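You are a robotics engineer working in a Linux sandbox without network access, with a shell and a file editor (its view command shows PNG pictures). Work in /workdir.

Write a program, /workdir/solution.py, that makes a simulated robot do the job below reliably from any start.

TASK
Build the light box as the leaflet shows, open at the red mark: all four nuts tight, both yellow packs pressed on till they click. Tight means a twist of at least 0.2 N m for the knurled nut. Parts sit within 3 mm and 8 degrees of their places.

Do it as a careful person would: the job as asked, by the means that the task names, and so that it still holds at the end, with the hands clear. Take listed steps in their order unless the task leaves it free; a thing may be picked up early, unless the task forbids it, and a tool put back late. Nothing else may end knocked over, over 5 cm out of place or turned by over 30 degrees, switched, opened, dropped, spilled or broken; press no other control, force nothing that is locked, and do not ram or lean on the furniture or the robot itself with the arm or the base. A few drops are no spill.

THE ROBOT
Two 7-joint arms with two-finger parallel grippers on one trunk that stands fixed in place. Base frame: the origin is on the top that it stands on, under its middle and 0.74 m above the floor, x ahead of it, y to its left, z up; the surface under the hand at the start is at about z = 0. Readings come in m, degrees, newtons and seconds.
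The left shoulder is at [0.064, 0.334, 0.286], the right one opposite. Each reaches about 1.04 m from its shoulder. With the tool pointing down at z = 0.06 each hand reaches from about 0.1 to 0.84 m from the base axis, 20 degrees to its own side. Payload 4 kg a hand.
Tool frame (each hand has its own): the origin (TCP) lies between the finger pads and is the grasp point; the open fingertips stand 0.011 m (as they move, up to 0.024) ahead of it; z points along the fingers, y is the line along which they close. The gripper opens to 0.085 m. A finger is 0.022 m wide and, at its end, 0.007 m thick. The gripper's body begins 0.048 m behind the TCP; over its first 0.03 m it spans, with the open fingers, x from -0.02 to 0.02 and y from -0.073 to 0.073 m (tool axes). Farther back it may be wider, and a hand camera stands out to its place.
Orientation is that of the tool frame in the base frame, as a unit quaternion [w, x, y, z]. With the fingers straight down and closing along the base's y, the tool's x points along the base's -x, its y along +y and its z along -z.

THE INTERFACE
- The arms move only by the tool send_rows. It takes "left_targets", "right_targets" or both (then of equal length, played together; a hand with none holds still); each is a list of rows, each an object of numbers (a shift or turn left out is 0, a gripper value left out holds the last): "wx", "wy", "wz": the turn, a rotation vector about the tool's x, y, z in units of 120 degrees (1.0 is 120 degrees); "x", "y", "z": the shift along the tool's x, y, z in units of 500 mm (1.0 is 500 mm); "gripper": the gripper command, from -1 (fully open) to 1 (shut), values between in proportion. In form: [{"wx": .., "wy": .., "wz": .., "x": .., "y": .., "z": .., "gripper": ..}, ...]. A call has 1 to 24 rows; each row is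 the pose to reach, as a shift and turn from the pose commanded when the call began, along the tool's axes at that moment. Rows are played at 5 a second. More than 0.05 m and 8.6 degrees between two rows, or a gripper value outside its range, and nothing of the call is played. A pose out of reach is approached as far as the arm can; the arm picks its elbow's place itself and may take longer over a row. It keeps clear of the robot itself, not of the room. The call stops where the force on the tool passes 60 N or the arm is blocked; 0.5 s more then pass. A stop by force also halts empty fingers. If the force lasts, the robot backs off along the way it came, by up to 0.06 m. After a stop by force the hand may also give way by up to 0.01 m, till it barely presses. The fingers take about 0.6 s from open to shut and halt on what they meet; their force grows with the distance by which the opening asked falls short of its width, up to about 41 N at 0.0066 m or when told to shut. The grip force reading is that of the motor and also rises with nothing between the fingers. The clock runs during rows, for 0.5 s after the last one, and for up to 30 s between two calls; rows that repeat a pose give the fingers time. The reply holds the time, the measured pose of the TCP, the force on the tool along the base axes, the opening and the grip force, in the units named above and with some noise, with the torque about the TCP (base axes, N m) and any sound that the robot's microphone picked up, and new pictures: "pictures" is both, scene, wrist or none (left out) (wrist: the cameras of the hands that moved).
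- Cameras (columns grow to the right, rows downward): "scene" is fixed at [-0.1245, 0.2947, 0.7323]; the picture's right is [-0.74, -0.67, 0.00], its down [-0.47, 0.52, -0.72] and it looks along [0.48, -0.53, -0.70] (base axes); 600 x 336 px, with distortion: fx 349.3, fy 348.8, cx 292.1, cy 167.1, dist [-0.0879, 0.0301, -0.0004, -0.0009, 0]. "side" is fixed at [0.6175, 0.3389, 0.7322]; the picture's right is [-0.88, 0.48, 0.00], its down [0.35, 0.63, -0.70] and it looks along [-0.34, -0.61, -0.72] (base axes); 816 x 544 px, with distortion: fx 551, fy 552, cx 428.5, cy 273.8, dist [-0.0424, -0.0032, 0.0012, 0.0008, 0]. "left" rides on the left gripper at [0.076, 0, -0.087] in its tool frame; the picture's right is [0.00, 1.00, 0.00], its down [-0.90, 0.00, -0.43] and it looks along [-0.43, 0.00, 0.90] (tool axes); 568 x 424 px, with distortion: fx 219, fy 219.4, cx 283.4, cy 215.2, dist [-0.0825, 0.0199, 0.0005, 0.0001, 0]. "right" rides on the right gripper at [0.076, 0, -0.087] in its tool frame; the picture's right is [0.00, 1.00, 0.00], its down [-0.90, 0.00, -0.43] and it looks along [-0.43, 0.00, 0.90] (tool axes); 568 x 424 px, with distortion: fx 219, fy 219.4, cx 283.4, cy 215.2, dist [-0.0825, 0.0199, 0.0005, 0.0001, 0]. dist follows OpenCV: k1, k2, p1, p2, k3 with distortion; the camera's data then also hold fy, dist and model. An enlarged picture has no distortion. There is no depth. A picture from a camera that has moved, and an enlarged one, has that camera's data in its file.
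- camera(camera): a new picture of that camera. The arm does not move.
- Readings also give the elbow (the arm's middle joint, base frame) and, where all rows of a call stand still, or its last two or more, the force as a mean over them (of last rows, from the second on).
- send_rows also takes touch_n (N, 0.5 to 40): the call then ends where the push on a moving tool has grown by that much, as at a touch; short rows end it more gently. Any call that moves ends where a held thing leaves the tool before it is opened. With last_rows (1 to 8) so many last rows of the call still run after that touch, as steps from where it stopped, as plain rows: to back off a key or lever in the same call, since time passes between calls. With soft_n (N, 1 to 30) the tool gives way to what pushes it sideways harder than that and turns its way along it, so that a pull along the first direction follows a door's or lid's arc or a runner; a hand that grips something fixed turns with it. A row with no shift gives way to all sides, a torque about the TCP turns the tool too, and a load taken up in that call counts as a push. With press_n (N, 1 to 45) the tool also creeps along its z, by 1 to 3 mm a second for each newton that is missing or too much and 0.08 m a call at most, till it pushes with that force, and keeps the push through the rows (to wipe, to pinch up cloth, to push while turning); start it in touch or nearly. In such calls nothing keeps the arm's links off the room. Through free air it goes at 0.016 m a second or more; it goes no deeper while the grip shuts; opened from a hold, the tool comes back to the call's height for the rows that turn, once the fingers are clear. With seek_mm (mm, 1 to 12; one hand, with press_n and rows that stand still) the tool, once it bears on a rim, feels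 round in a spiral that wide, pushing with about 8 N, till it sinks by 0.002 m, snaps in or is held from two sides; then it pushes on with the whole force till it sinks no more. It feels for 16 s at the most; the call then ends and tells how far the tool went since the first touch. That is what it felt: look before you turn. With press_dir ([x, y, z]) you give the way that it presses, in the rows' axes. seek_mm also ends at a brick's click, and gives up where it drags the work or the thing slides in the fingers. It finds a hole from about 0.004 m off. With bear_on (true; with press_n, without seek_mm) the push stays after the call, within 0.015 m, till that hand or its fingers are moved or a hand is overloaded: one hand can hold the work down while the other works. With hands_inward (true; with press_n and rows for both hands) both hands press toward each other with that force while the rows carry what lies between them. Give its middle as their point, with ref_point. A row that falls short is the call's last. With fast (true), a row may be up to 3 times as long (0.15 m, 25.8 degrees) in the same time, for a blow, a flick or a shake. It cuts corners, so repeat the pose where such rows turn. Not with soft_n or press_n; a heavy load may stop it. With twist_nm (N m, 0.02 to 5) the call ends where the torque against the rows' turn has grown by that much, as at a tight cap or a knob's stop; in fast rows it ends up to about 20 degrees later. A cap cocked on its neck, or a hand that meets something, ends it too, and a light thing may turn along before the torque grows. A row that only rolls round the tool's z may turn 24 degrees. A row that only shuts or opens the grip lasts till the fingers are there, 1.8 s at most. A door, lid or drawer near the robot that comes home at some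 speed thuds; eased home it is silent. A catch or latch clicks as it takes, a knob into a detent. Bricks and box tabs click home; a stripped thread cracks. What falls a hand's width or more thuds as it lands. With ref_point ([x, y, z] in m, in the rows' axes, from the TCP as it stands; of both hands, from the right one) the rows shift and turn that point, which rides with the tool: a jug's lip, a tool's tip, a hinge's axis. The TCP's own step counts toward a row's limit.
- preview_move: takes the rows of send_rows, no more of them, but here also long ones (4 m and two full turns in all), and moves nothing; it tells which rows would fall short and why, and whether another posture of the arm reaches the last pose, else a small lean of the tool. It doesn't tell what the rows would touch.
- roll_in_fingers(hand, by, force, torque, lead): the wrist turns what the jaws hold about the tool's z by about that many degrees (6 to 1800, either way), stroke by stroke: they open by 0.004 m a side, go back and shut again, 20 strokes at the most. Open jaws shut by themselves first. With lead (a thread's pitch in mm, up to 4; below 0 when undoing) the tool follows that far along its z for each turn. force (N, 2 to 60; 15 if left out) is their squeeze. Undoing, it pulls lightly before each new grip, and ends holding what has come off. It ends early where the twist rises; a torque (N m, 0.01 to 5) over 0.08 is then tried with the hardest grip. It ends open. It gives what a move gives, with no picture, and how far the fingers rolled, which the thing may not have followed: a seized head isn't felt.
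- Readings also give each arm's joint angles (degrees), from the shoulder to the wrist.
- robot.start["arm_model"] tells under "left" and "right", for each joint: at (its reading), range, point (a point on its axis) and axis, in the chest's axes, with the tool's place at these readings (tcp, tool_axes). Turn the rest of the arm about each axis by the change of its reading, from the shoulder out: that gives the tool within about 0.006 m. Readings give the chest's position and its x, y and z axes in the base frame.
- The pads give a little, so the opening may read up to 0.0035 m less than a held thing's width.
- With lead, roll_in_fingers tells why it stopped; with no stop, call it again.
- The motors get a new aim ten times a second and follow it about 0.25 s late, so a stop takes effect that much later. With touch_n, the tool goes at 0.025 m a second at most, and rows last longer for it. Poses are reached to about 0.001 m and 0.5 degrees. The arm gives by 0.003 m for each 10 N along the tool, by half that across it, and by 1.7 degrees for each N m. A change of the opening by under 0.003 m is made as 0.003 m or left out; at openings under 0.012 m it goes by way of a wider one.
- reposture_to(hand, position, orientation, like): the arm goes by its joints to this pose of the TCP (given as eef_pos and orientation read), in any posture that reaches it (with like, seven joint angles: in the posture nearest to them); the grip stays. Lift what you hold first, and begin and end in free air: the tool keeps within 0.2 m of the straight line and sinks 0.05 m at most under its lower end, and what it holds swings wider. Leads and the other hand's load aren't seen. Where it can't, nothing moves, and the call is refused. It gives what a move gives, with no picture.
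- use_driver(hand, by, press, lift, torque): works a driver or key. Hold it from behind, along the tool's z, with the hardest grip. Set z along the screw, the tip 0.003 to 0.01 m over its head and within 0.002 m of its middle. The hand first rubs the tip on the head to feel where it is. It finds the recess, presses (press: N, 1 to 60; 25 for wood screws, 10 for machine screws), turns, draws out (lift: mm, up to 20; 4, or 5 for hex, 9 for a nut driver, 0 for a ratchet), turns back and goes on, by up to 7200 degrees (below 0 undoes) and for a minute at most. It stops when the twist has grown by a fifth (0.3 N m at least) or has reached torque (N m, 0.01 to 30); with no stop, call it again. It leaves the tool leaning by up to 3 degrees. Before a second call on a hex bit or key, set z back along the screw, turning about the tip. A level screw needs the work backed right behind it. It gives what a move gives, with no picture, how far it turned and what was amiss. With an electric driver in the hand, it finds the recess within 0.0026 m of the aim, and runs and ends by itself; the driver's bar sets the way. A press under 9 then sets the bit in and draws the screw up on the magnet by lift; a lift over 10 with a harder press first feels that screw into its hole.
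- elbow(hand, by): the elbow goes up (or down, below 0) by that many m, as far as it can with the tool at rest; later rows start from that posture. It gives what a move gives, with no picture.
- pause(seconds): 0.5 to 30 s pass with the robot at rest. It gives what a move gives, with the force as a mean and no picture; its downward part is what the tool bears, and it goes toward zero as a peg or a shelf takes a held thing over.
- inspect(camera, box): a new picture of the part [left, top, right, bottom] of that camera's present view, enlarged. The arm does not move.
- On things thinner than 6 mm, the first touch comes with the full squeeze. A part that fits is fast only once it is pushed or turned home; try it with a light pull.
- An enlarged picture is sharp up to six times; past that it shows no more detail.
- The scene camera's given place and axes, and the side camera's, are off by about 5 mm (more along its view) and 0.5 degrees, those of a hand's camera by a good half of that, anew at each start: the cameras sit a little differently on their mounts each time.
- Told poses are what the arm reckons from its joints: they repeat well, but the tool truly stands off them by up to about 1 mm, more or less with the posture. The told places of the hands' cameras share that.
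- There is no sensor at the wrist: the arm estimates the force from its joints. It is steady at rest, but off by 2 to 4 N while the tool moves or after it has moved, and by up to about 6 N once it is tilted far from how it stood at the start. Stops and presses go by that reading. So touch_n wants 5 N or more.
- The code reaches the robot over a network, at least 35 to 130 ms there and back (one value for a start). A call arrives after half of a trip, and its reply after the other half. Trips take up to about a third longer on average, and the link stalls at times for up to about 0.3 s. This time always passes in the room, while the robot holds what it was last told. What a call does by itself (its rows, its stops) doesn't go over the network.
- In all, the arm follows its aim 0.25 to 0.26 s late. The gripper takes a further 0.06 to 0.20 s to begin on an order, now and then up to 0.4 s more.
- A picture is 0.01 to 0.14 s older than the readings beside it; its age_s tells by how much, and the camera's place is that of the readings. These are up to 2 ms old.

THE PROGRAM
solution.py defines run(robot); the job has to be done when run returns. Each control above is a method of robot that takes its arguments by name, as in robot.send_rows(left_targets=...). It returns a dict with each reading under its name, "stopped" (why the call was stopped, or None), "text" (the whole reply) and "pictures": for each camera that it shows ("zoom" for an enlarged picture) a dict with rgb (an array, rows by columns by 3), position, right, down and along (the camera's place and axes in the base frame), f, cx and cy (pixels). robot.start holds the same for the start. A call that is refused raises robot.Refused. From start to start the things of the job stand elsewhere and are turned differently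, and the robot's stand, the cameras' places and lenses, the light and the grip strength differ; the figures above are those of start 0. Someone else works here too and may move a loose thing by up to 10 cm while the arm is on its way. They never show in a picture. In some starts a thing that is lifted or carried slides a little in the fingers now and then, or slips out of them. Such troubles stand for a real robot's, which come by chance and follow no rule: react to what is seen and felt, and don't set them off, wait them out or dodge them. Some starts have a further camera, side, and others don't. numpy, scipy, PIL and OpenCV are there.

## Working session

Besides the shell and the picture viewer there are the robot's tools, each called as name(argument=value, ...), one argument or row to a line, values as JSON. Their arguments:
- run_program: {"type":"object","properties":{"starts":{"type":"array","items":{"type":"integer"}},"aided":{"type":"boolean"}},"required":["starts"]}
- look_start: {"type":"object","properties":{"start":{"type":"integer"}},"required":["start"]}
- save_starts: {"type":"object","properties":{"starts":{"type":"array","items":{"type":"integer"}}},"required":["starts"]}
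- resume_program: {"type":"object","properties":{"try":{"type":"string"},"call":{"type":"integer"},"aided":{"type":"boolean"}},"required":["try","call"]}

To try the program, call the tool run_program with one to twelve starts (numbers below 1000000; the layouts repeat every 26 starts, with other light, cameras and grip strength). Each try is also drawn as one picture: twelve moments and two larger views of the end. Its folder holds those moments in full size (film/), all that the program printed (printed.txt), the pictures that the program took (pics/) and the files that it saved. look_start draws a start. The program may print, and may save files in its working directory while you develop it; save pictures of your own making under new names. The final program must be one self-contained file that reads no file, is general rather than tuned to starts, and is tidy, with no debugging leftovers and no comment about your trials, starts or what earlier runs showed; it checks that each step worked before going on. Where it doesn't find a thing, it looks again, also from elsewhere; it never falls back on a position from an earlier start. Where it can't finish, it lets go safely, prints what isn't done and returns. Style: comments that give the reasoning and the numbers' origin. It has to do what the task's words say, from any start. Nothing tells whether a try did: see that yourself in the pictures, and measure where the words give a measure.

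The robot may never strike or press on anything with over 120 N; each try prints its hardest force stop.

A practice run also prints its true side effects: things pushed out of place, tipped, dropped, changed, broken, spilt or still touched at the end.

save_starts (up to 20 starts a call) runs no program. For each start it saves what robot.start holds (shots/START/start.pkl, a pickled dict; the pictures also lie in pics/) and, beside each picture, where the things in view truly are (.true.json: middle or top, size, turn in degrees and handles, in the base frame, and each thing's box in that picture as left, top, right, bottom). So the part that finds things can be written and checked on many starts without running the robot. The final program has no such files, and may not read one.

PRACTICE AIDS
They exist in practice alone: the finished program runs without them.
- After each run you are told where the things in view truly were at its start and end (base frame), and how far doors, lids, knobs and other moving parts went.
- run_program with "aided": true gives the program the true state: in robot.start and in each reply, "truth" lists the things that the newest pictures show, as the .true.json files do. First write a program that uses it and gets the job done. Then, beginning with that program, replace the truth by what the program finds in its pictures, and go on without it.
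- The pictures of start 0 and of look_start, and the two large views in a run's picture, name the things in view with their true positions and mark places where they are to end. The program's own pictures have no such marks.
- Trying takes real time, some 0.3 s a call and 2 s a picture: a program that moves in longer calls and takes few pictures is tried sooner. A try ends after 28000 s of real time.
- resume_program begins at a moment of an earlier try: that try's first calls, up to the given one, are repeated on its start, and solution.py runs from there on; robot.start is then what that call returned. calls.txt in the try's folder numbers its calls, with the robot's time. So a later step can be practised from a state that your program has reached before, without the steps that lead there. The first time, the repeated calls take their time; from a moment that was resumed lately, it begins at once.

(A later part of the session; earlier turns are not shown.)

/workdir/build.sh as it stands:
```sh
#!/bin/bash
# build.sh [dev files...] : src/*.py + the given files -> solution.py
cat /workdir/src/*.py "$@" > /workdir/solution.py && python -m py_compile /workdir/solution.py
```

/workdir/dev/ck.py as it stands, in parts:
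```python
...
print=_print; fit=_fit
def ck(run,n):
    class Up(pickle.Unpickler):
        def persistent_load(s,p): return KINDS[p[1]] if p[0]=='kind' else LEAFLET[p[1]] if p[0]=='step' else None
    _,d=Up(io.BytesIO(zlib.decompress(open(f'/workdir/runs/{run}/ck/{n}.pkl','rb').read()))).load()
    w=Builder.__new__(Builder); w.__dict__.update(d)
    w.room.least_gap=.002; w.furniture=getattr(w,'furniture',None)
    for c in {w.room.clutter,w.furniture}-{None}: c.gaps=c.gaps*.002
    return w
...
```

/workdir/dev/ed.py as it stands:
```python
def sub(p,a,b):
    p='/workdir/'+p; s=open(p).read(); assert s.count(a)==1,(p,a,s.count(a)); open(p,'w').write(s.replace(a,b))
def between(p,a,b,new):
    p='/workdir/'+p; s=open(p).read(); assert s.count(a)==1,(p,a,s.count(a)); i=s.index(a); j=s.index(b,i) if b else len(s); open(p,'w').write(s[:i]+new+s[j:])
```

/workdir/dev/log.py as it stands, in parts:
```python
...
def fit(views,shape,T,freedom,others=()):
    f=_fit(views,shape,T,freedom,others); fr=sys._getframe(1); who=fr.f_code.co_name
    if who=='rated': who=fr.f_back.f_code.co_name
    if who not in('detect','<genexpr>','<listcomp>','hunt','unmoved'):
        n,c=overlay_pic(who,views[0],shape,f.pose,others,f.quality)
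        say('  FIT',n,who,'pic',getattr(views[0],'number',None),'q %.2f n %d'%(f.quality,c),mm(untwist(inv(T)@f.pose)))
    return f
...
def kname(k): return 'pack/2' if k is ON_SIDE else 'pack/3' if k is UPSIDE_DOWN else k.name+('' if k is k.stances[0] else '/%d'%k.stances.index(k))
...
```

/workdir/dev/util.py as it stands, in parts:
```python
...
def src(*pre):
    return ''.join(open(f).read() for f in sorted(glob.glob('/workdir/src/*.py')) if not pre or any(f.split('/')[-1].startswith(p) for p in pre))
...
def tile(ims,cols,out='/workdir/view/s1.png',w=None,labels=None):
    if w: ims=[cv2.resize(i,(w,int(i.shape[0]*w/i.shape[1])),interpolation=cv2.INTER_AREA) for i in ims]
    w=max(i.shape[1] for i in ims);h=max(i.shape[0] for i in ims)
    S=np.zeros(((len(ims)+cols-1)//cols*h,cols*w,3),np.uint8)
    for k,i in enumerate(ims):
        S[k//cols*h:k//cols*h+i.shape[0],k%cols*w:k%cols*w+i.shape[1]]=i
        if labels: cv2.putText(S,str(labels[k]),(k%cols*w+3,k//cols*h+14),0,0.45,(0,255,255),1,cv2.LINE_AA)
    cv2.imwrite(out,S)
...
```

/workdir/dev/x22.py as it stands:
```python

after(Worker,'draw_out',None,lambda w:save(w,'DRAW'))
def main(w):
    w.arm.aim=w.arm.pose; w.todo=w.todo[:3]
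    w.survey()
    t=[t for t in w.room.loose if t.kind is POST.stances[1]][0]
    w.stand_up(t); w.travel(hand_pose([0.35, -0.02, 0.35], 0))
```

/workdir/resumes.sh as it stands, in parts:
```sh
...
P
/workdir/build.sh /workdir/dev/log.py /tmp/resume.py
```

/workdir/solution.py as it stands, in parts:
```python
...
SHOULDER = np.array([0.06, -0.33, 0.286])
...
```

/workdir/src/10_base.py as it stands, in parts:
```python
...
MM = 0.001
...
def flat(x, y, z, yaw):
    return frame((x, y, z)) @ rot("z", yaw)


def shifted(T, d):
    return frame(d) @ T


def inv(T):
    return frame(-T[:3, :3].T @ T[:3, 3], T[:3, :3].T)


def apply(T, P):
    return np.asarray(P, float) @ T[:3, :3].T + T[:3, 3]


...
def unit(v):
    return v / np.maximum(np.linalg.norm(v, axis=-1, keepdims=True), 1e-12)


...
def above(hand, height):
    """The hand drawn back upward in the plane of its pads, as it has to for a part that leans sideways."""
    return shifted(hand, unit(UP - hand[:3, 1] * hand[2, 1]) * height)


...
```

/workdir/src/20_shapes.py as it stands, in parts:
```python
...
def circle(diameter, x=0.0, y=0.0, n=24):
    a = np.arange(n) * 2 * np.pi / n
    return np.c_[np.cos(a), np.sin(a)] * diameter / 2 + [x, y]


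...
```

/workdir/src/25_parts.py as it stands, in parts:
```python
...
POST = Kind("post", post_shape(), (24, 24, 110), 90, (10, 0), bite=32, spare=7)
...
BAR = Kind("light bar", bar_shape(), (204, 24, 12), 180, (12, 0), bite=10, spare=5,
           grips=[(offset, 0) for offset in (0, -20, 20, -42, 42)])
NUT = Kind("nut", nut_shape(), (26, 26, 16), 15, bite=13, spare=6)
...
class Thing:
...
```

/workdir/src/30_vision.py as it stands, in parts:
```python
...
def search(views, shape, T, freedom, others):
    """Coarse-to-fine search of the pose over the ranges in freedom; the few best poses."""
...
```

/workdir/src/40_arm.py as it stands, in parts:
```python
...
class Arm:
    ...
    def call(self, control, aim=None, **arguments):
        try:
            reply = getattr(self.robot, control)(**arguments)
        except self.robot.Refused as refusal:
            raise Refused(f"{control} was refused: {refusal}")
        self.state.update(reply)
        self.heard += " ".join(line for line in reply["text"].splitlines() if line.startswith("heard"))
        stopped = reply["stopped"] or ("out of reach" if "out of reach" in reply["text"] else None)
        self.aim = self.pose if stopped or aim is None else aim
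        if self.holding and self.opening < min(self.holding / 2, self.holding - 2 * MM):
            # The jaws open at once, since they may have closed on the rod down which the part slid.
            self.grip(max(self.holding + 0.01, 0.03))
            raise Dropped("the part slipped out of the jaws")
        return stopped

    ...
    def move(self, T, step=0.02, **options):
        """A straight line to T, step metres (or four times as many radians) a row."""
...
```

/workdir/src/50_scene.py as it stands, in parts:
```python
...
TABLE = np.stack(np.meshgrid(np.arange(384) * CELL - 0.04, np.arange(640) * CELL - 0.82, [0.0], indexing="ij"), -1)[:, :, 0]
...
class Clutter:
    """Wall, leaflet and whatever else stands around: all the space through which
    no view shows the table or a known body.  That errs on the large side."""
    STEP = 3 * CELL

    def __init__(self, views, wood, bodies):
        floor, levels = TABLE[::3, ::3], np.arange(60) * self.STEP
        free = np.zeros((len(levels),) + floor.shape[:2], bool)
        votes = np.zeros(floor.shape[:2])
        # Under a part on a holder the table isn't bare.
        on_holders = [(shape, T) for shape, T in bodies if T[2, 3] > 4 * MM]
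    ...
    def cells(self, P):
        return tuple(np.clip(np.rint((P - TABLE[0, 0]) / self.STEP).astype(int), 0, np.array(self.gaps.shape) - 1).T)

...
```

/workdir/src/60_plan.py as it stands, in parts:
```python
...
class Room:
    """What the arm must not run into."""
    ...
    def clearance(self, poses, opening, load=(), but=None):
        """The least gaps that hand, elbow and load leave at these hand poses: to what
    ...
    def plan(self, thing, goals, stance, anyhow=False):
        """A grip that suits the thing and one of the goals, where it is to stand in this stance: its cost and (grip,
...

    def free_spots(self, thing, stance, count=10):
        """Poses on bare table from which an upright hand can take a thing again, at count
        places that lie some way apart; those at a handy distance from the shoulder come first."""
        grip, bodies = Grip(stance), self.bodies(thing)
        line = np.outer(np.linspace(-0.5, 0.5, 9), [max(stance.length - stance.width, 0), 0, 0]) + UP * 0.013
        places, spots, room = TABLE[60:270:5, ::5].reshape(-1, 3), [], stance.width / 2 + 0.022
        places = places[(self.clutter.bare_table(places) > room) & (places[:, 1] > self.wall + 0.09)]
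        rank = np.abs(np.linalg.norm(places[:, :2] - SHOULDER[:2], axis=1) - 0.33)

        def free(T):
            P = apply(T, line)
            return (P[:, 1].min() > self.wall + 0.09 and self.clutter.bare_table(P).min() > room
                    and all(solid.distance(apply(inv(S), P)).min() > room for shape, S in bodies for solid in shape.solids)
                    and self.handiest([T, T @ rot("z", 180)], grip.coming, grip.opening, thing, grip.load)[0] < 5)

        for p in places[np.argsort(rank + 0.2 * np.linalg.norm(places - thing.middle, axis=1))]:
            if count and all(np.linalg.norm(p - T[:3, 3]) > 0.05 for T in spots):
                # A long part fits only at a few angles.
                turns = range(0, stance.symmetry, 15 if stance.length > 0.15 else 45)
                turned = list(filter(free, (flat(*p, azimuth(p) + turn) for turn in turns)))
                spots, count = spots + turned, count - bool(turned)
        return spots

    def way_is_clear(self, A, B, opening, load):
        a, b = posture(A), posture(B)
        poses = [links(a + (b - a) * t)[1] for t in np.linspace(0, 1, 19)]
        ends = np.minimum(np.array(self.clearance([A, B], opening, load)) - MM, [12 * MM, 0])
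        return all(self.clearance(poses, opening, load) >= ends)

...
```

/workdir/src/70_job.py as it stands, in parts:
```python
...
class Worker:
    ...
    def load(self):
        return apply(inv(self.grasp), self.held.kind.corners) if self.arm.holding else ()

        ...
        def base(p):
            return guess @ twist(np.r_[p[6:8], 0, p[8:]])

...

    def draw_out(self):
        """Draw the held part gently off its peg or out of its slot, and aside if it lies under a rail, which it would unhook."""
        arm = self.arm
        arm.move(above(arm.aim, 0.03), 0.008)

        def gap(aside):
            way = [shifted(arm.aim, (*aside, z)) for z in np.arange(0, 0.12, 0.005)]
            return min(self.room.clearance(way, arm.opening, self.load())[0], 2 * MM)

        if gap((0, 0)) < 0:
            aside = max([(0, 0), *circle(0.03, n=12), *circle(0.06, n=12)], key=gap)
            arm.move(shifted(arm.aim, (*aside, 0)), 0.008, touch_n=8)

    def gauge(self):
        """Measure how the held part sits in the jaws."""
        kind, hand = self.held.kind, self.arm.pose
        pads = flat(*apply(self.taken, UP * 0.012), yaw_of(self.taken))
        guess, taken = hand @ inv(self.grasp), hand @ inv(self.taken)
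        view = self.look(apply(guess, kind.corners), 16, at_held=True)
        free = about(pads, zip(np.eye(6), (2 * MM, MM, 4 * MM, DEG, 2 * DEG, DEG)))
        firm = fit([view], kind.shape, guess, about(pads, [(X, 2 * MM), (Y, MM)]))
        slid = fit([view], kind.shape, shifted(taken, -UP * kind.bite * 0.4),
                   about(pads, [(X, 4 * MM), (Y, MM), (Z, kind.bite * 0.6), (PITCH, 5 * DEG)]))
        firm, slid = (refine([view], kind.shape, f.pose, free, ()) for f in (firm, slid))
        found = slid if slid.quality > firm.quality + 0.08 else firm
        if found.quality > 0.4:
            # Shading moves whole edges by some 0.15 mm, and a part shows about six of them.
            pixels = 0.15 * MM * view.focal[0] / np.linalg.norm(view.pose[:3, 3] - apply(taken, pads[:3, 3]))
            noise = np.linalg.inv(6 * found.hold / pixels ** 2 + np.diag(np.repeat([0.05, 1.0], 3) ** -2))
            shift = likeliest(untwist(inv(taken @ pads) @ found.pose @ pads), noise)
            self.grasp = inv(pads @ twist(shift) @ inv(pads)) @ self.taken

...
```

resume_program(
  try="047_start56",
  call=158,
  aided=true,
)

```text
start 56: the program ran to its end; ended at 459 s after 19 calls; force stops 0; side effects: none; picture: runs/050_start56/film.png
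truly, at the start (base frame, m): light box base middle [0.358, -0.296, 0.078], turned -87.0 degrees; grooved post middle [0.431, -0.448, 0.065], turned -75.0 degrees; grooved post middle [0.449, -0.516, 0.065], turned -75.0 degrees; grooved post middle [0.369, -0.465, 0.065], turned -75.0 degrees; grooved post middle [0.388, -0.533, 0.065], turned -75.0 degrees; diffuser panel middle [0.36, -0.064, 0.059], turned -79.0 degrees; diffuser panel middle [0.399, -0.057, 0.059], turned -79.0 degrees; backdrop panel middle [0.438, -0.049, 0.059], turned -79.0 degrees; sample puck middle [0.307, -0.627, 0.012], turned 115.0 degrees; top rail middle [0.191, 0.002, 0.016], turned -130.0 degrees; light bar middle [0.164, -0.272, 0.02], turned -79.0 degrees; top rail middle [0.234, -0.033, 0.016], turned -130.0 degrees; light bar middle [0.217, -0.261, 0.02], turned -79.0 degrees; knurled nut middle [0.058, -0.481, 0.008], turned 103.0 degrees; knurled nut middle [0.175, -0.424, 0.008], turned -73.0 degrees; knurled nut middle [0.239, -0.433, 0.008], turned -107.0 degrees
truly, at the end (base frame, m): light box base middle [0.358, -0.296, 0.078], turned -87.0 degrees; grooved post middle [0.431, -0.448, 0.065], turned -75.0 degrees; grooved post middle [0.231, 0.139, 0.032], turned -122.0 degrees; grooved post middle [0.288, -0.209, 0.069], turned -87.0 degrees; grooved post middle [0.388, -0.533, 0.065], turned -75.0 degrees; diffuser panel middle [0.36, -0.064, 0.059], turned -79.0 degrees; diffuser panel middle [0.399, -0.057, 0.059], turned -79.0 degrees; backdrop panel middle [0.438, -0.049, 0.059], turned -79.0 degrees; sample puck middle [0.358, -0.296, 0.02], turned 44.0 degrees; top rail middle [0.191, 0.002, 0.016], turned -130.0 degrees; light bar middle [0.167,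 -0.279, 0.02], turned -78.0 degrees; top rail middle [0.234, -0.033, 0.016], turned -130.0 degrees; light bar middle [0.217, -0.262, 0.02], turned -79.0 degrees; knurled nut middle [0.058, -0.481, 0.008], turned 103.0 degrees; knurled nut middle [0.165, -0.433, 0.008], turned -72.0 degrees; knurled nut middle [0.239, -0.433, 0.008], turned -107.0 degrees
CRASH , line 837, in rated
    found = fit(views, kind.shape, guess.pose, freedom, others + [(SLOT, guess.pose)] * (kind in PANELS))
  File "solution.py", line 1837, in fit
    n,c=overlay_pic(who,views[0],shape,f.pose,others,f.quality)
                        ~~~~~^^^
IndexError: list index out of range

left 3 calls 117 t 442.6 events 1
```

```bash
cd /workdir; python3 - <<'E'
exec(open('/workdir/dev/ed.py').read())
sub('dev/log.py',"    if who not in('detect'","    if views and who not in('detect'")
sub('src/40_arm.py',"""        if self.holding and self.opening < min(self.holding / 2, self.holding - 2 * MM):
""","""        if self.holding and ("left the tool" in reply["text"] or self.opening < min(self.holding / 2, self.holding - 2 * MM)):
""")
E
./build.sh dev/log.py /tmp/resume.py dev/x22.py
```

```text
(no output)
```

resume_program(
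  try="047_start56",
  call=158,
  aided=true,
)

```text
start 56: the program ran to its end; ended at 576 s after 50 calls; force stops 0; side effects: size sample2 tipped; size sample2 was pushed out of place; picture: runs/051_start56/film.png
truly, at the start (base frame, m): light box base middle [0.358, -0.296, 0.078], turned -87.0 degrees; grooved post middle [0.431, -0.448, 0.065], turned -75.0 degrees; grooved post middle [0.449, -0.516, 0.065], turned -75.0 degrees; grooved post middle [0.369, -0.465, 0.065], turned -75.0 degrees; grooved post middle [0.388, -0.533, 0.065], turned -75.0 degrees; diffuser panel middle [0.36, -0.064, 0.059], turned -79.0 degrees; diffuser panel middle [0.399, -0.057, 0.059], turned -79.0 degrees; backdrop panel middle [0.438, -0.049, 0.059], turned -79.0 degrees; sample puck middle [0.307, -0.627, 0.012], turned 115.0 degrees; top rail middle [0.191, 0.002, 0.016], turned -130.0 degrees; light bar middle [0.164, -0.272, 0.02], turned -79.0 degrees; top rail middle [0.234, -0.033, 0.016], turned -130.0 degrees; light bar middle [0.217, -0.261, 0.02], turned -79.0 degrees; knurled nut middle [0.058, -0.481, 0.008], turned 103.0 degrees; knurled nut middle [0.175, -0.424, 0.008], turned -73.0 degrees; knurled nut middle [0.239, -0.433, 0.008], turned -107.0 degrees
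truly, at the end (base frame, m): light box base middle [0.358, -0.296, 0.078], turned -87.0 degrees; grooved post middle [0.431, -0.448, 0.065], turned -75.0 degrees; grooved post middle [0.19, -0.55, 0.055], turned 30.0 degrees; grooved post middle [0.288, -0.209, 0.069], turned -87.0 degrees; grooved post middle [0.388, -0.533, 0.065], turned -75.0 degrees; diffuser panel middle [0.36, -0.064, 0.059], turned -79.0 degrees; diffuser panel middle [0.399, -0.057, 0.059], turned -79.0 degrees; backdrop panel middle [0.438, -0.049, 0.059], turned -79.0 degrees; sample puck middle [0.358, -0.296, 0.02], turned 44.0 degrees; top rail middle [0.191, 0.002, 0.016], turned -130.0 degrees; light bar middle [0.167, -0.279, 0.02], turned -78.0 degrees; top rail middle [0.234, -0.033, 0.016], turned -130.0 degrees; light bar middle [0.217, -0.262, 0.02], turned -79.0 degrees; knurled nut middle [0.058, -0.481, 0.008], turned 103.0 degrees; knurled nut middle [0.165, -0.433, 0.008], turned -72.0 degrees; knurled nut middle [0.239, -0.433, 0.008], turned -107.0 degrees
left 3 calls 148 t 576.0 events 3
```

```bash
cd /workdir; grep -E "CHECK|TAKE|PLAN|RELAY" runs/051_start56/log.txt | uniq | tail -12; cat > /tmp/a.py <<'E'
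exec(open('/workdir/dev/ck.py').read())
n=int(glob.glob('/workdir/runs/051_start56/ck/*')[0].split('/')[-1][:-4]); n=min(int(f.split('/')[-1][:-4]) for f in glob.glob('/workdir/runs/051_start56/ck/*'))
w=ck('051_start56',n); c=w.room.clutter
h=(c.gaps<=0).sum(2)*6
P=apply(w.arm.aim,apply(inv(w.grasp),w.held.kind.corners)); print(np.round(P*1e3))
i,j,_=c.cells(P.mean(0)[None]); i,j=i[0],j[0]
print('     ',' '.join('%3d'%round(TABLE[0,3*b,1]*1e3) for b in range(j+16,j-16,-1)))
for a in range(i+14,i-12,-1): print('%4d '%round(TABLE[3*a,0,0]*1e3),' '.join('%3d'%h[a,b] if h[a,b] else '  .' for b in range(j+16,j-16,-1)))
E
OMP_NUM_THREADS=1 python3 /tmp/a.py
```

```text
  PLAN post/1 (230.8 139.3 32.0) cost 6.4
TAKE post/1 [230.9 139.2 20.0 -110.6°] lean -42 at (35.6 -0.0 27.6) turn 180 180
CHECKPOINT 132 DRAW
RELAY post post 14 True
[[239. 194.  20.]
 [239. 194.  44.]
 [200.  91.  19.]
 [200.  91.  43.]
 [222.  83.  19.]
 [222.  83.  43.]
 [261. 186.  20.]
 [261. 186.  44.]]
      236 230 224 218 212 206 200 194 188 182 176 170 164 158 152 146 140 134 128 122 116 110 104  98  92  86  80  74  68  62  56  50
 314   12  24  36  54 180 186 186 120 108 102 102 102 102 108  90  90  90  84  66   .   .   .   .   .   .   .   .   .   .   .   .   .
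 308   12  30 138 150 180 186 186 156 108 102  96  90  84  84  84  84  84  72  54   .   .   .   .   .   .   .   .   .   .   .   .   .
 302   18  30 138 150 180 186 186 156 108  90  72  72  72  72  72  72  66  54   .   .   .   .   .   .   .   .   .   .   .   .   .   .
 296   18  30  36 144 150 150 108  72  60  60  60  60  60  60  54  54  54  42   .   .   .   .   .   .   .   .   .   .   .   .   .   .
 290   18  24  30  36  42  48  48  54  54  54  54  54  54  48  48  48  42  24   .   .   .   .   .   .   .   .   .   .   .   .   .   .
 284   18  24  30  30  36  42  42  48  48  48  42  36  36  36  36  36  36  24   .   .   .   .   .   .   .   .   .   .   .   .   .   .
 278    6  18  24  30  30  36  36  36  42  30  30  30  30  30  30  30  30  24   .   .   .   .   .   .   .   .   .   .   .   .   .   .
 272    .   6  12  24  24  30  30  18  18  18  18  24  24  24  24  24  24  24   .   .   .   .   .   .   .   .   .   .   .   .   .   .
 266    .   .   .   .   .   .   .   .   .   .   6  12  18  18  18  24  24  18   .   .   .   .   .   .   .   .   .   .   .   .   .   .
 260    .   .   .   .   .   .   .   .   .   .   .   .   .  12  18  18  18  18  12   .   .   .   .   .   .   .   .   .   .   .   .   .
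 254    .   .   .   .   .   .   .   .   .   .   .   .   .   .   .   6  12   6   .   .   .   .   .   .   .   .   .   .   .   .   .   .
 248    .   .   .   .   .   .   .   .   .   .   .   .   .   .   .   .   .   .   .   .   .   .   .   .   .   .   .   .   .   .   .   .
 242    .   .   .   .   .   .   .   .   .   .   .   .   .   .   .   .   .   .   .   .   .   .   .   .   .   .   .   .   .   .   .   .
 236    .   .   .   .   .   .   .   .   .   .   .   .   .   .   .   .   .   .   .   .   .   .   .   .   .   .   .   .   .   .   .   .
 230    .   .   .   .   .   .   .   .   .   .   .   .   .   .   .   .   .   .   .   .   .   .   .   .   .   .   .   .   .   .   .   .
 224    .   .   .   .   .   .   .   .   .   .   .   .   .   .   .   .   .   .   .   .   .   .   .   .   .   .   .   .   .   .   .   .
 218    .   .   .   .   .   .   .   .   .   .   .   .   .   .   .   .   .   .   .   .   .   .   .   .   .   .   .   .   .   .   .   .
 212    .   .   .   .   .   .   .   .   .   .   .   .   .   .   .   .   .   .   .   .   .   .   .   .   .   .   .   .   .   .   .   .
 206    .   .   .   .   .   .   .   .   .   .   .   .   .   .   .   .   .   .   .   .   .   .   .   .   .   .   .   .   .   .   .   .
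 200    .   .   .   .   .   .   .   .   .   .   .   .   .   .   .   .   .   .   .   .   .   .   .   .   .   .   .   .   .   .   .   .
 194    .   .   .   .   .   .   .   .   .   .   .   .   .   .   .   .   .   .   .   .   .   .   .   .   .   .   .   .   .   .   .   .
 188    .   .   .   .   .   .   .   .   .   .   .   .   .   .   .   .   .   .   .   .   .   .   .   .   .   .   .   .   .   .   .   .
 182    .   .   .   .   .   .   .   .   .   .   .   .   .   .   .   .   .   .   .   .   .   .   .   .   .   .   .   .   .   .   .   .
 176    .   .   .   .   .   .   .   .   .   .   .   .   .   .   .   .   .   .   .   .   .   .   .   .   .   .   .   .   .   .   .   .
 170    .   .   .   .   .   .   .   .   .   .   .   .   .   .   .   .   .   .   .   .   .   .   .   .   .   .   .   .   .   .   .   .
 164    .   .   .   .   .   .   .   .   .   .   .   .   .   .   .   .   .   .   .   .   .   .   .   .   .   .   .   .   .   .   .   .
```

```bash
cd /workdir; cat > dev/drops.py <<'E'
import glob,re,numpy as np,collections
C=collections.Counter(); runs=0; takes=collections.Counter()
for f in sorted(glob.glob('/workdir/runs/0[3-9]*/log.txt')):
    L=open(f).read().split('\n'); base=None; kind=None; hist=[]
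    for i,l in enumerate(L):
        m=re.match(r'SURVEY base \[(\S+) (\S+) \S+ (\S+)°',l)
        if m: base=[float(x) for x in m.groups()]
        m=re.match(r'TAKE (.*?) \[',l)
        if m: kind=m.group(1); hist=[]; takes[kind.split('/')[0]]+=1
        m=re.search(r' p (\S+) (\S+) (\S+) F',l)
        if m: hist.append((l.split()[1],[float(x) for x in m.groups()]))
        if l.startswith('PRINT') and 'slipped out' in l and base and len(hist)>1:
            c,p=hist[-2]; a=np.radians(base[2]); d=np.array(p[:2])-base[:2]; u=d@[np.cos(a),np.sin(a)]; v=d@[-np.sin(a),np.cos(a)]
            over=abs(u)<115 and abs(v)<90
            C[kind.split('/')[0],'box' if over else c]+=1
            if over: print(f.split('/')[-2],kind,c,'%.0f %.0f z %.0f'%(u,v,p[2]))
print(takes); print(sorted(C.items()))
E
python3 dev/drops.py
```

```text
031_start5 puck send -1 1 z 226
032_start16 post send -80 65 z 184
034_start21 post send -92 64 z 218
037_start12 puck repo 96 13 z 224
037_start12 pack repo 106 21 z 223
037_start15 puck send -0 1 z 226
037_start15 post send -90 -66 z 171
040_start12 puck send 0 -0 z 119
041_start9 post send 90 66 z 223
041_start9 post repo -68 67 z 298
045_start42 post send 90 65 z 175
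046_start46 puck send -1 1 z 179
049_start67 post send 89 67 z 152
Counter({'post': 586, 'nut': 456, 'pack': 321, 'rail': 232, 'diffuser': 227, 'light bar': 195, 'puck': 163, 'backdrop': 111})
[(('backdrop', 'send'), 1), (('diffuser', 'send'), 1), (('light bar', 'send'), 6), (('nut', 'repo'), 3), (('nut', 'send'), 25), (('pack', 'box'), 1), (('pack', 'repo'), 3), (('pack', 'send'), 16), (('post', 'box'), 7), (('post', 'repo'), 1), (('post', 'send'), 9), (('puck', 'box'), 5), (('puck', 'send'), 6), (('rail', 'send'), 7)]
```

```bash
cd /workdir; python3 - <<'E'
exec(open('/workdir/dev/ed.py').read())
between('src/70_job.py','    def draw_out(self):','    def gauge(self):','''    def draw_out(self):
        """Draw the held part gently off its peg or out of its slot, and aside if it lies under a rail, which it would unhook."""
        arm, kind = self.arm, self.held.kind
        lifted = above(arm.aim, 0.03)

        def gap(aside):
            way = [shifted(lifted, (*aside, z)) for z in np.arange(0, 0.12, 0.005)]
            return min(self.room.clearance(way, arm.opening, self.load())[0], 2 * MM)

        # A long part that fell may have run its far end under the rim of something, so it is drawn back as it rises.
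        to_hand = (arm.aim[:3, 3] - self.held.middle)[:2]
        back = unit(to_hand) * 0.015
        if kind.before is not kind and np.linalg.norm(to_hand) > 0.025 and gap(back) > 0:
            arm.move(above(arm.aim, 0.015), 0.008)
            lifted = shifted(lifted, (*back, 0))
        arm.move(lifted, 0.008)
        if gap((0, 0)) < 0:
            aside = max([(0, 0), *circle(0.03, n=12), *circle(0.06, n=12)], key=gap)
            arm.move(shifted(arm.aim, (*aside, 0)), 0.008, touch_n=8)

''')
sub('src/50_scene.py','''    """Wall, leaflet and whatever else stands around: all the space through which
    no view shows the table or a known body.  That errs on the large side."""''','''    """Wall, leaflet and whatever else stands around: all the space through which no view shows the
    table or a known body.  That errs on the large side, but it misses thin and wood-coloured things."""''')
E
./build.sh dev/log.py /tmp/resume.py dev/x22.py
```

```text
(no output)
```

resume_program(
  try="047_start56",
  call=158,
  aided=true,
)

```text
start 56: the program ran to its end; ended at 545 s after 52 calls; force stops 0; side effects: none; picture: runs/052_start56/film.png
truly, at the start (base frame, m): light box base middle [0.358, -0.296, 0.078], turned -87.0 degrees; grooved post middle [0.431, -0.448, 0.065], turned -75.0 degrees; grooved post middle [0.449, -0.516, 0.065], turned -75.0 degrees; grooved post middle [0.369, -0.465, 0.065], turned -75.0 degrees; grooved post middle [0.388, -0.533, 0.065], turned -75.0 degrees; diffuser panel middle [0.36, -0.064, 0.059], turned -79.0 degrees; diffuser panel middle [0.399, -0.057, 0.059], turned -79.0 degrees; backdrop panel middle [0.438, -0.049, 0.059], turned -79.0 degrees; sample puck middle [0.307, -0.627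, 0.012], turned 115.0 degrees; top rail middle [0.191, 0.002, 0.016], turned -130.0 degrees; light bar middle [0.164, -0.272, 0.02], turned -79.0 degrees; top rail middle [0.234, -0.033, 0.016], turned -130.0 degrees; light bar middle [0.217, -0.261, 0.02], turned -79.0 degrees; knurled nut middle [0.058, -0.481, 0.008], turned 103.0 degrees; knurled nut middle [0.175, -0.424, 0.008], turned -73.0 degrees; knurled nut middle [0.239, -0.433, 0.008], turned -107.0 degrees
truly, at the end (base frame, m): light box base middle [0.358, -0.296, 0.078], turned -87.0 degrees; grooved post middle [0.431, -0.448, 0.065], turned -75.0 degrees; grooved post middle [0.111, 0.09, 0.055], turned -7.0 degrees; grooved post middle [0.288, -0.209, 0.069], turned -87.0 degrees; grooved post middle [0.388, -0.533, 0.065], turned -75.0 degrees; diffuser panel middle [0.36, -0.064, 0.059], turned -79.0 degrees; diffuser panel middle [0.399, -0.057, 0.059], turned -79.0 degrees; backdrop panel middle [0.438, -0.049, 0.059], turned -79.0 degrees; sample puck middle [0.358, -0.296, 0.02], turned 44.0 degrees; top rail middle [0.191, 0.002, 0.016], turned -130.0 degrees; light bar middle [0.167, -0.279, 0.02], turned -78.0 degrees; top rail middle [0.234, -0.033, 0.016], turned -130.0 degrees; light bar middle [0.217, -0.262, 0.02], turned -79.0 degrees; knurled nut middle [0.058, -0.481, 0.008], turned 103.0 degrees; knurled nut middle [0.165, -0.433, 0.008], turned -72.0 degrees; knurled nut middle [0.239, -0.433, 0.008], turned -107.0 degrees
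left 3 calls 150 t 544.7 events 3
```

```bash
cd /workdir; ./build.sh; cat > /tmp/a.py <<'E'
exec(open('/workdir/dev/ck.py').read())
import re
say=lambda *a:None
for d in sorted(glob.glob('/workdir/runs/049_start*')+glob.glob('/workdir/runs/036_start*')):
    n=[int(l.split()[1]) for l in open(d+'/log.txt') if re.match(r'CHECKPOINT \d+ STEP 2 ',l)][0]
    w=ck(d.split('/')[-1],n); r=w.room; r.fixed=Room().fixed
    t=Thing(POST.stances[1],flat(0.3,r.wall+.2,0,0))
    S=r.free_spots(t,POST,30); P=[]
    for T in S:
        p=(round(T[0,3]*100),round((T[1,3]-r.base[1,3])*100))
        if p not in P: P.append(p)
    print(d[-8:],'wall %.2f base %.2f'%(r.wall,r.base[1,3]),len(P),' '.join('%d,%d'%p for p in P))
E
OMP_NUM_THREADS=1 python3 /tmp/a.py; cat > /tmp/v.py <<'E'
exec(open('/workdir/dev/util.py').read())
fs=[f'/workdir/runs/047_start{s}/pics/012_right.png' for s in range(50,62)]
tile([cv2.imread(f)[:330] for f in fs],4,w=480,labels=range(50,62))
E
python3 /tmp/v.py
```

```text
6_start0 wall -0.65 base -0.22 29 37,-21 32,-30 39,-15 32,-24 26,-33 37,-31 34,-16 27,-28 29,13 24,15 21,-33 22,-28 23,10 15,-33 14,25 9,-33 10,13 17,29 11,30 8,34 14,34 34,29 9,39 15,39 34,34 21,39 18,43 22,46 21,51
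6_start1 wall -0.65 base -0.24 30 35,-25 32,-29 27,-31 30,-24 37,-30 30,14 22,-31 20,21 25,-26 27,18 28,-19 15,23 35,15 17,17 12,19 19,27 14,28 45,-31 36,20 12,14 11,32 17,32 37,25 8,36 14,36 20,36 36,30 9,41 15,41 21,41Traceback (most recent call last):
  File "/tmp/a.py", line 5, in <module>
    n=[int(l.split()[1]) for l in open(d+'/log.txt') if re.match(r'CHECKPOINT \d+ STEP 2 ',l)][0]
      ~~~~~~~~~~~~~~~~~~~~~~~~~~~~~~~~~~~~~~~~~~~~~~~~~~~~~~~~~~~~~~~~~~~~~~~~~~~~~~~~~~~~~~~~^^^
IndexError: list index out of range
```

View /workdir/view/s1.png

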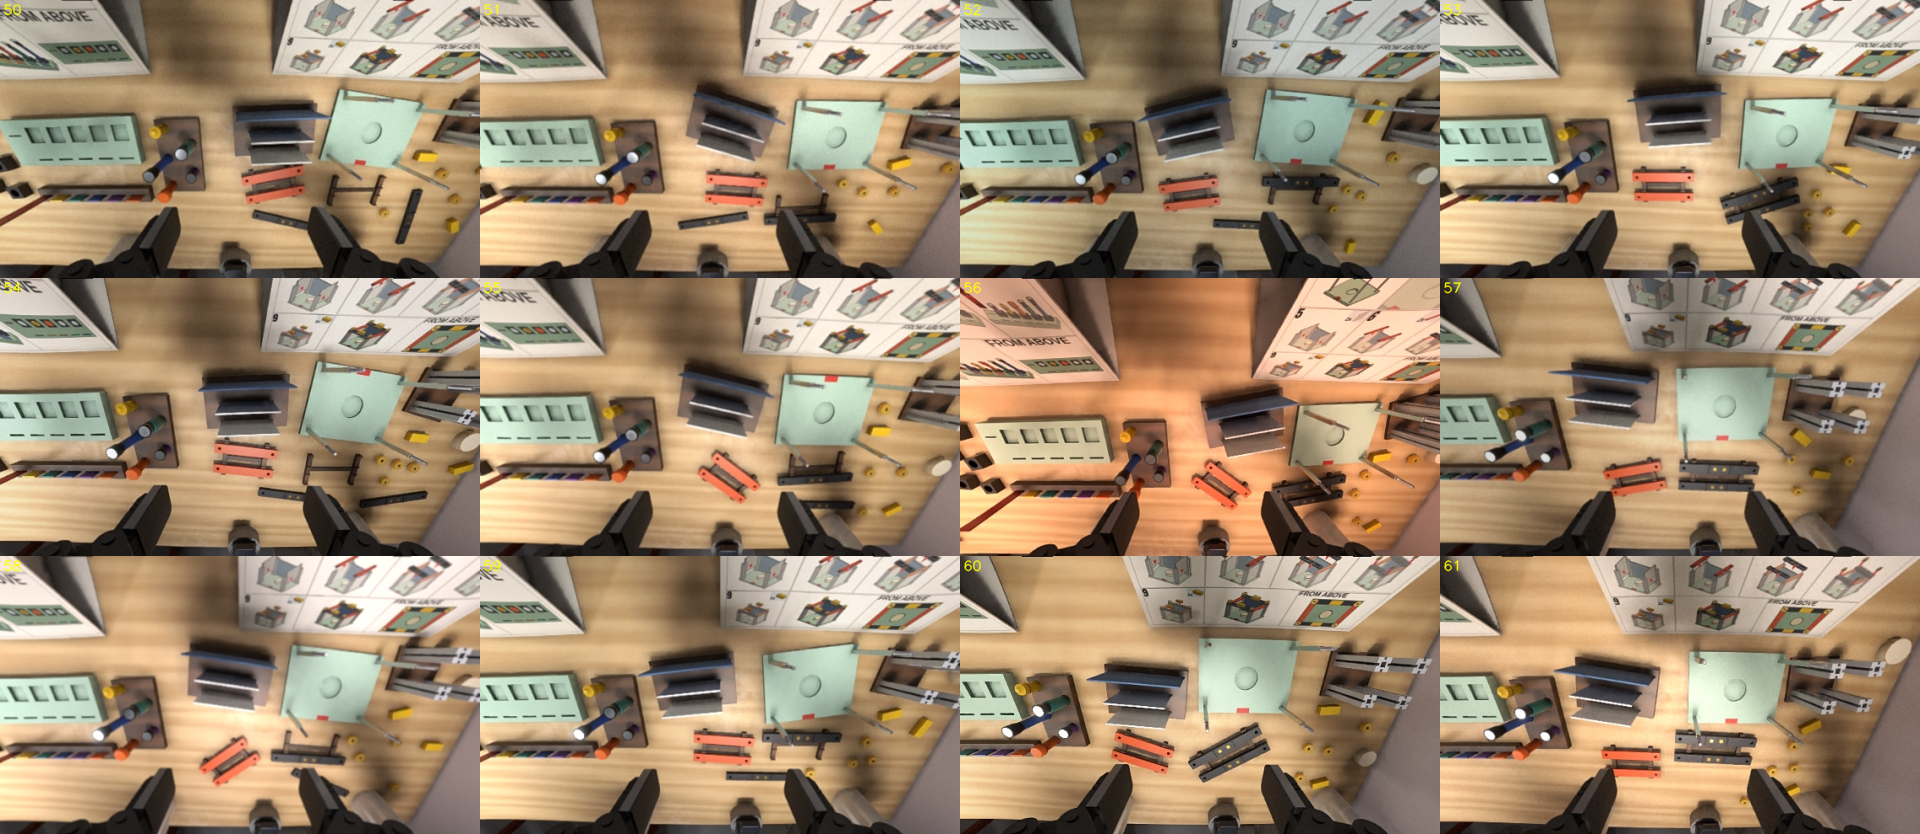

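```bash
cd /workdir; cat > dev/t_spots.py <<'E'
exec(open('/workdir/dev/ck.py').read())
import re
say=lambda *a:None
old=Room.free_spots
s=src('60'); i=s.index('    def free_spots'); j=s.index('    def way_is_clear')
code=s[i:j].replace("        def free(T):","        rank += np.maximum(places[:, 1] - self.base[1, 3] - 0.15, 0)\n        def free(T):")
exec('class N:\n'+code); new=N.free_spots
rng=np.random.default_rng(int(sys.argv[1]))
for d in sorted(glob.glob('/workdir/runs/049_start*')+glob.glob('/workdir/runs/045_start*'))[int(sys.argv[1])::2]:
    out=[]
    for step,kind in ((2,POST.stances[1]),(13,NUT.stances[2]),(13,NUT.stances[1]),(10,BAR.stances[3])):
        n=[int(l.split()[1]) for l in open(d+'/log.txt') if re.match(r'CHECKPOINT \d+ STEP %d '%step,l)]
        if not n: continue
        w=ck(d.split('/')[-1],n[0]); r=w.room; r.fixed=Room().fixed
        c=old(r,Thing(kind,flat(.3,r.wall+.2,0,0)),kind,4)
        if not c: continue
        t=Thing(kind,c[rng.integers(len(c))]); r.loose.append(t); o=[]
        for f in (old,new):
            cost,p=r.plan(t,f(r,t,kind.before),kind.before,True); o.append('%.0f@%s'%(cost,p and round((p[2][1,3]-r.base[1,3])*100)))
        out.append(kname(kind)+' '+'>'.join(o))
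    print(d[-2:],' | '.join(out),flush=True)
E
export OMP_NUM_THREADS=1; (timeout 550 python3 dev/t_spots.py 0 > /tmp/o0 2>&1 & timeout 550 python3 dev/t_spots.py 1 > /tmp/o1 2>&1; wait); cat /tmp/o0 /tmp/o1
```

```text
38 post/1 20@-27>20@-27 | nut/2 7@-32>7@-32 | nut/1 5@-26>5@-31 | light bar/3 10@27>10@24
40 post/1 14@29>14@29 | nut/2 7@34>7@34 | nut/1 4@-33>4@-33 | light bar/3 8@-31>8@-31
42 post/1 15@4>15@4 | nut/2 9@-33>9@-33 | nut/1 9@-22>9@-22 | light bar/3 13@11>13@11
44 post/1 24@-7>24@-7 | nut/2 8@13>8@13 | nut/1 4@13>4@13 | light bar/3 10@-32>10@-32
46 post/1 10@14>10@14 | nut/2 8@21>8@19 | nut/1 4@26>4@-32 | light bar/3 13@28>13@14
48 post/1 13@5>13@5 | nut/2 9@-32>9@-32 | nut/1 5@13>5@13 | light bar/3 13@-29>13@-29
56 post/1 7@41>8@33 | nut/2 7@36>7@36 | nut/1 4@39>4@39 | light bar/3 14@18>14@18
63 post/1 9@14>9@14 | nut/2 7@19>7@16 | nut/1 4@-31>4@-31 | light bar/3 13@27>13@14
65 post/1 inf@None>inf@None | nut/2 7@23>7@23 | nut/1 5@21>5@21 | light bar/3 10@27>10@22
67 post/1 18@13>18@13 | nut/2 10@10>10@10 | nut/1 6@18>6@18 | light bar/3 14@11>14@11
69 post/1 11@-7>11@-7 | nut/2 7@-17>7@-17 | nut/1 10@16>10@16 | light bar/3 9@4>9@4
71 post/1 inf@None>inf@None | nut/2 7@-18>7@-18 | nut/1 4@21>4@21 | light bar/3 inf@None>inf@None
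39 post/1 20@17>17@13 | nut/2 8@29>8@23 | nut/1 7@21>7@21 | light bar/3 11@14>11@11
41 post/1 16@12>16@12 | nut/2 7@10>7@10 | nut/1 inf@None>inf@None | light bar/3 14@11>14@11
43 post/1 12@4>12@4
45 post/1 15@7>15@7 | nut/2 7@9>7@9 | nut/1 5@1>5@1 | light bar/3 inf@None>inf@None
47 post/1 13@7>13@7 | nut/2 12@16>12@16 | nut/1 7@16>7@16 | light bar/3 19@30>19@17
49 post/1 12@-21>12@-21 | nut/2 8@-34>8@-34 | nut/1 3@-31>3@-31 | light bar/3 7@-34>7@-34
62 post/1 inf@None>inf@None | nut/2 8@-32>8@-32 | nut/1 7@-18>7@-18 | light bar/3 10@-34>10@-34
64 post/1 10@-32>10@-32 | nut/2 7@-32>7@-32 | nut/1 6@-32>6@-32 | light bar/3 9@-34>9@-34
66 post/1 13@20>13@20 | nut/2 8@-31>8@-31 | nut/1 6@17>6@17 | light bar/3 10@30>10@-27
68 post/1 15@10>15@10 | nut/2 7@-21>7@-21 | nut/1 4@28>4@28 | light bar/3 7@-34>7@-34
70 post/1 14@-32>14@-32 | nut/2 7@-21>7@-21 | nut/1 4@13>4@13 | light bar/3 9@-32>9@-32
72 post/1 7@32>7@25 | nut/2 7@25>7@13 | nut/1 3@26>3@24 | light bar/3 8@11>8@11
```

```bash
cd /workdir; python3 - <<'E'
exec(open('/workdir/dev/ed.py').read())
sub('src/60_plan.py','''        rank = np.abs(np.linalg.norm(places[:, :2] - SHOULDER[:2], axis=1) - 0.33)
''','''        rank = np.abs(np.linalg.norm(places[:, :2] - SHOULDER[:2], axis=1) - 0.33)
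        # Places far to the left of the base come last, since other people's things stand on that side.
        rank += np.maximum(places[:, 1] - self.base[1, 3] - 0.15, 0)
''')
E
./build.sh; cp solution.py dev/final_v2.py; md5sum solution.py; diff dev/final_v1.py solution.py; python3 -m pyflakes solution.py 2>&1 | head; awk 'length>130' solution.py | wc -l
```

```text
f87a989bf0cda334053866e65c4b6bfb  solution.py
649c649
<         if self.holding and self.opening < min(self.holding / 2, self.holding - 2 * MM):
---
>         if self.holding and ("left the tool" in reply["text"] or self.opening < min(self.holding / 2, self.holding - 2 * MM)):
900,901c900,901
<     """Wall, leaflet and whatever else stands around: all the space through which
<     no view shows the table or a known body.  That errs on the large side."""
---
>     """Wall, leaflet and whatever else stands around: all the space through which no view shows the
>     table or a known body.  That errs on the large side, but it misses thin and wood-coloured things."""
1080a1081,1082
>         # Places far to the left of the base come last, since other people's things stand on that side.
>         rank += np.maximum(places[:, 1] - self.base[1, 3] - 0.15, 0)
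1349,1350c1351,1352
<         arm = self.arm
<         arm.move(above(arm.aim, 0.03), 0.008)
---
>         arm, kind = self.arm, self.held.kind
>         lifted = above(arm.aim, 0.03)
1353c1355
<             way = [shifted(arm.aim, (*aside, z)) for z in np.arange(0, 0.12, 0.005)]
---
>             way = [shifted(lifted, (*aside, z)) for z in np.arange(0, 0.12, 0.005)]
1355a1358,1364
>         # A long part that fell may have run its far end under the rim of something, so it is drawn back as it rises.
>         to_hand = (arm.aim[:3, 3] - self.held.middle)[:2]
>         back = unit(to_hand) * 0.015
>         if kind.before is not kind and np.linalg.norm(to_hand) > 0.025 and gap(back) > 0:
>             arm.move(above(arm.aim, 0.015), 0.008)
>             lifted = shifted(lifted, (*back, 0))
>         arm.move(lifted, 0.008)
python3.13: No module named pyflakes
0
```

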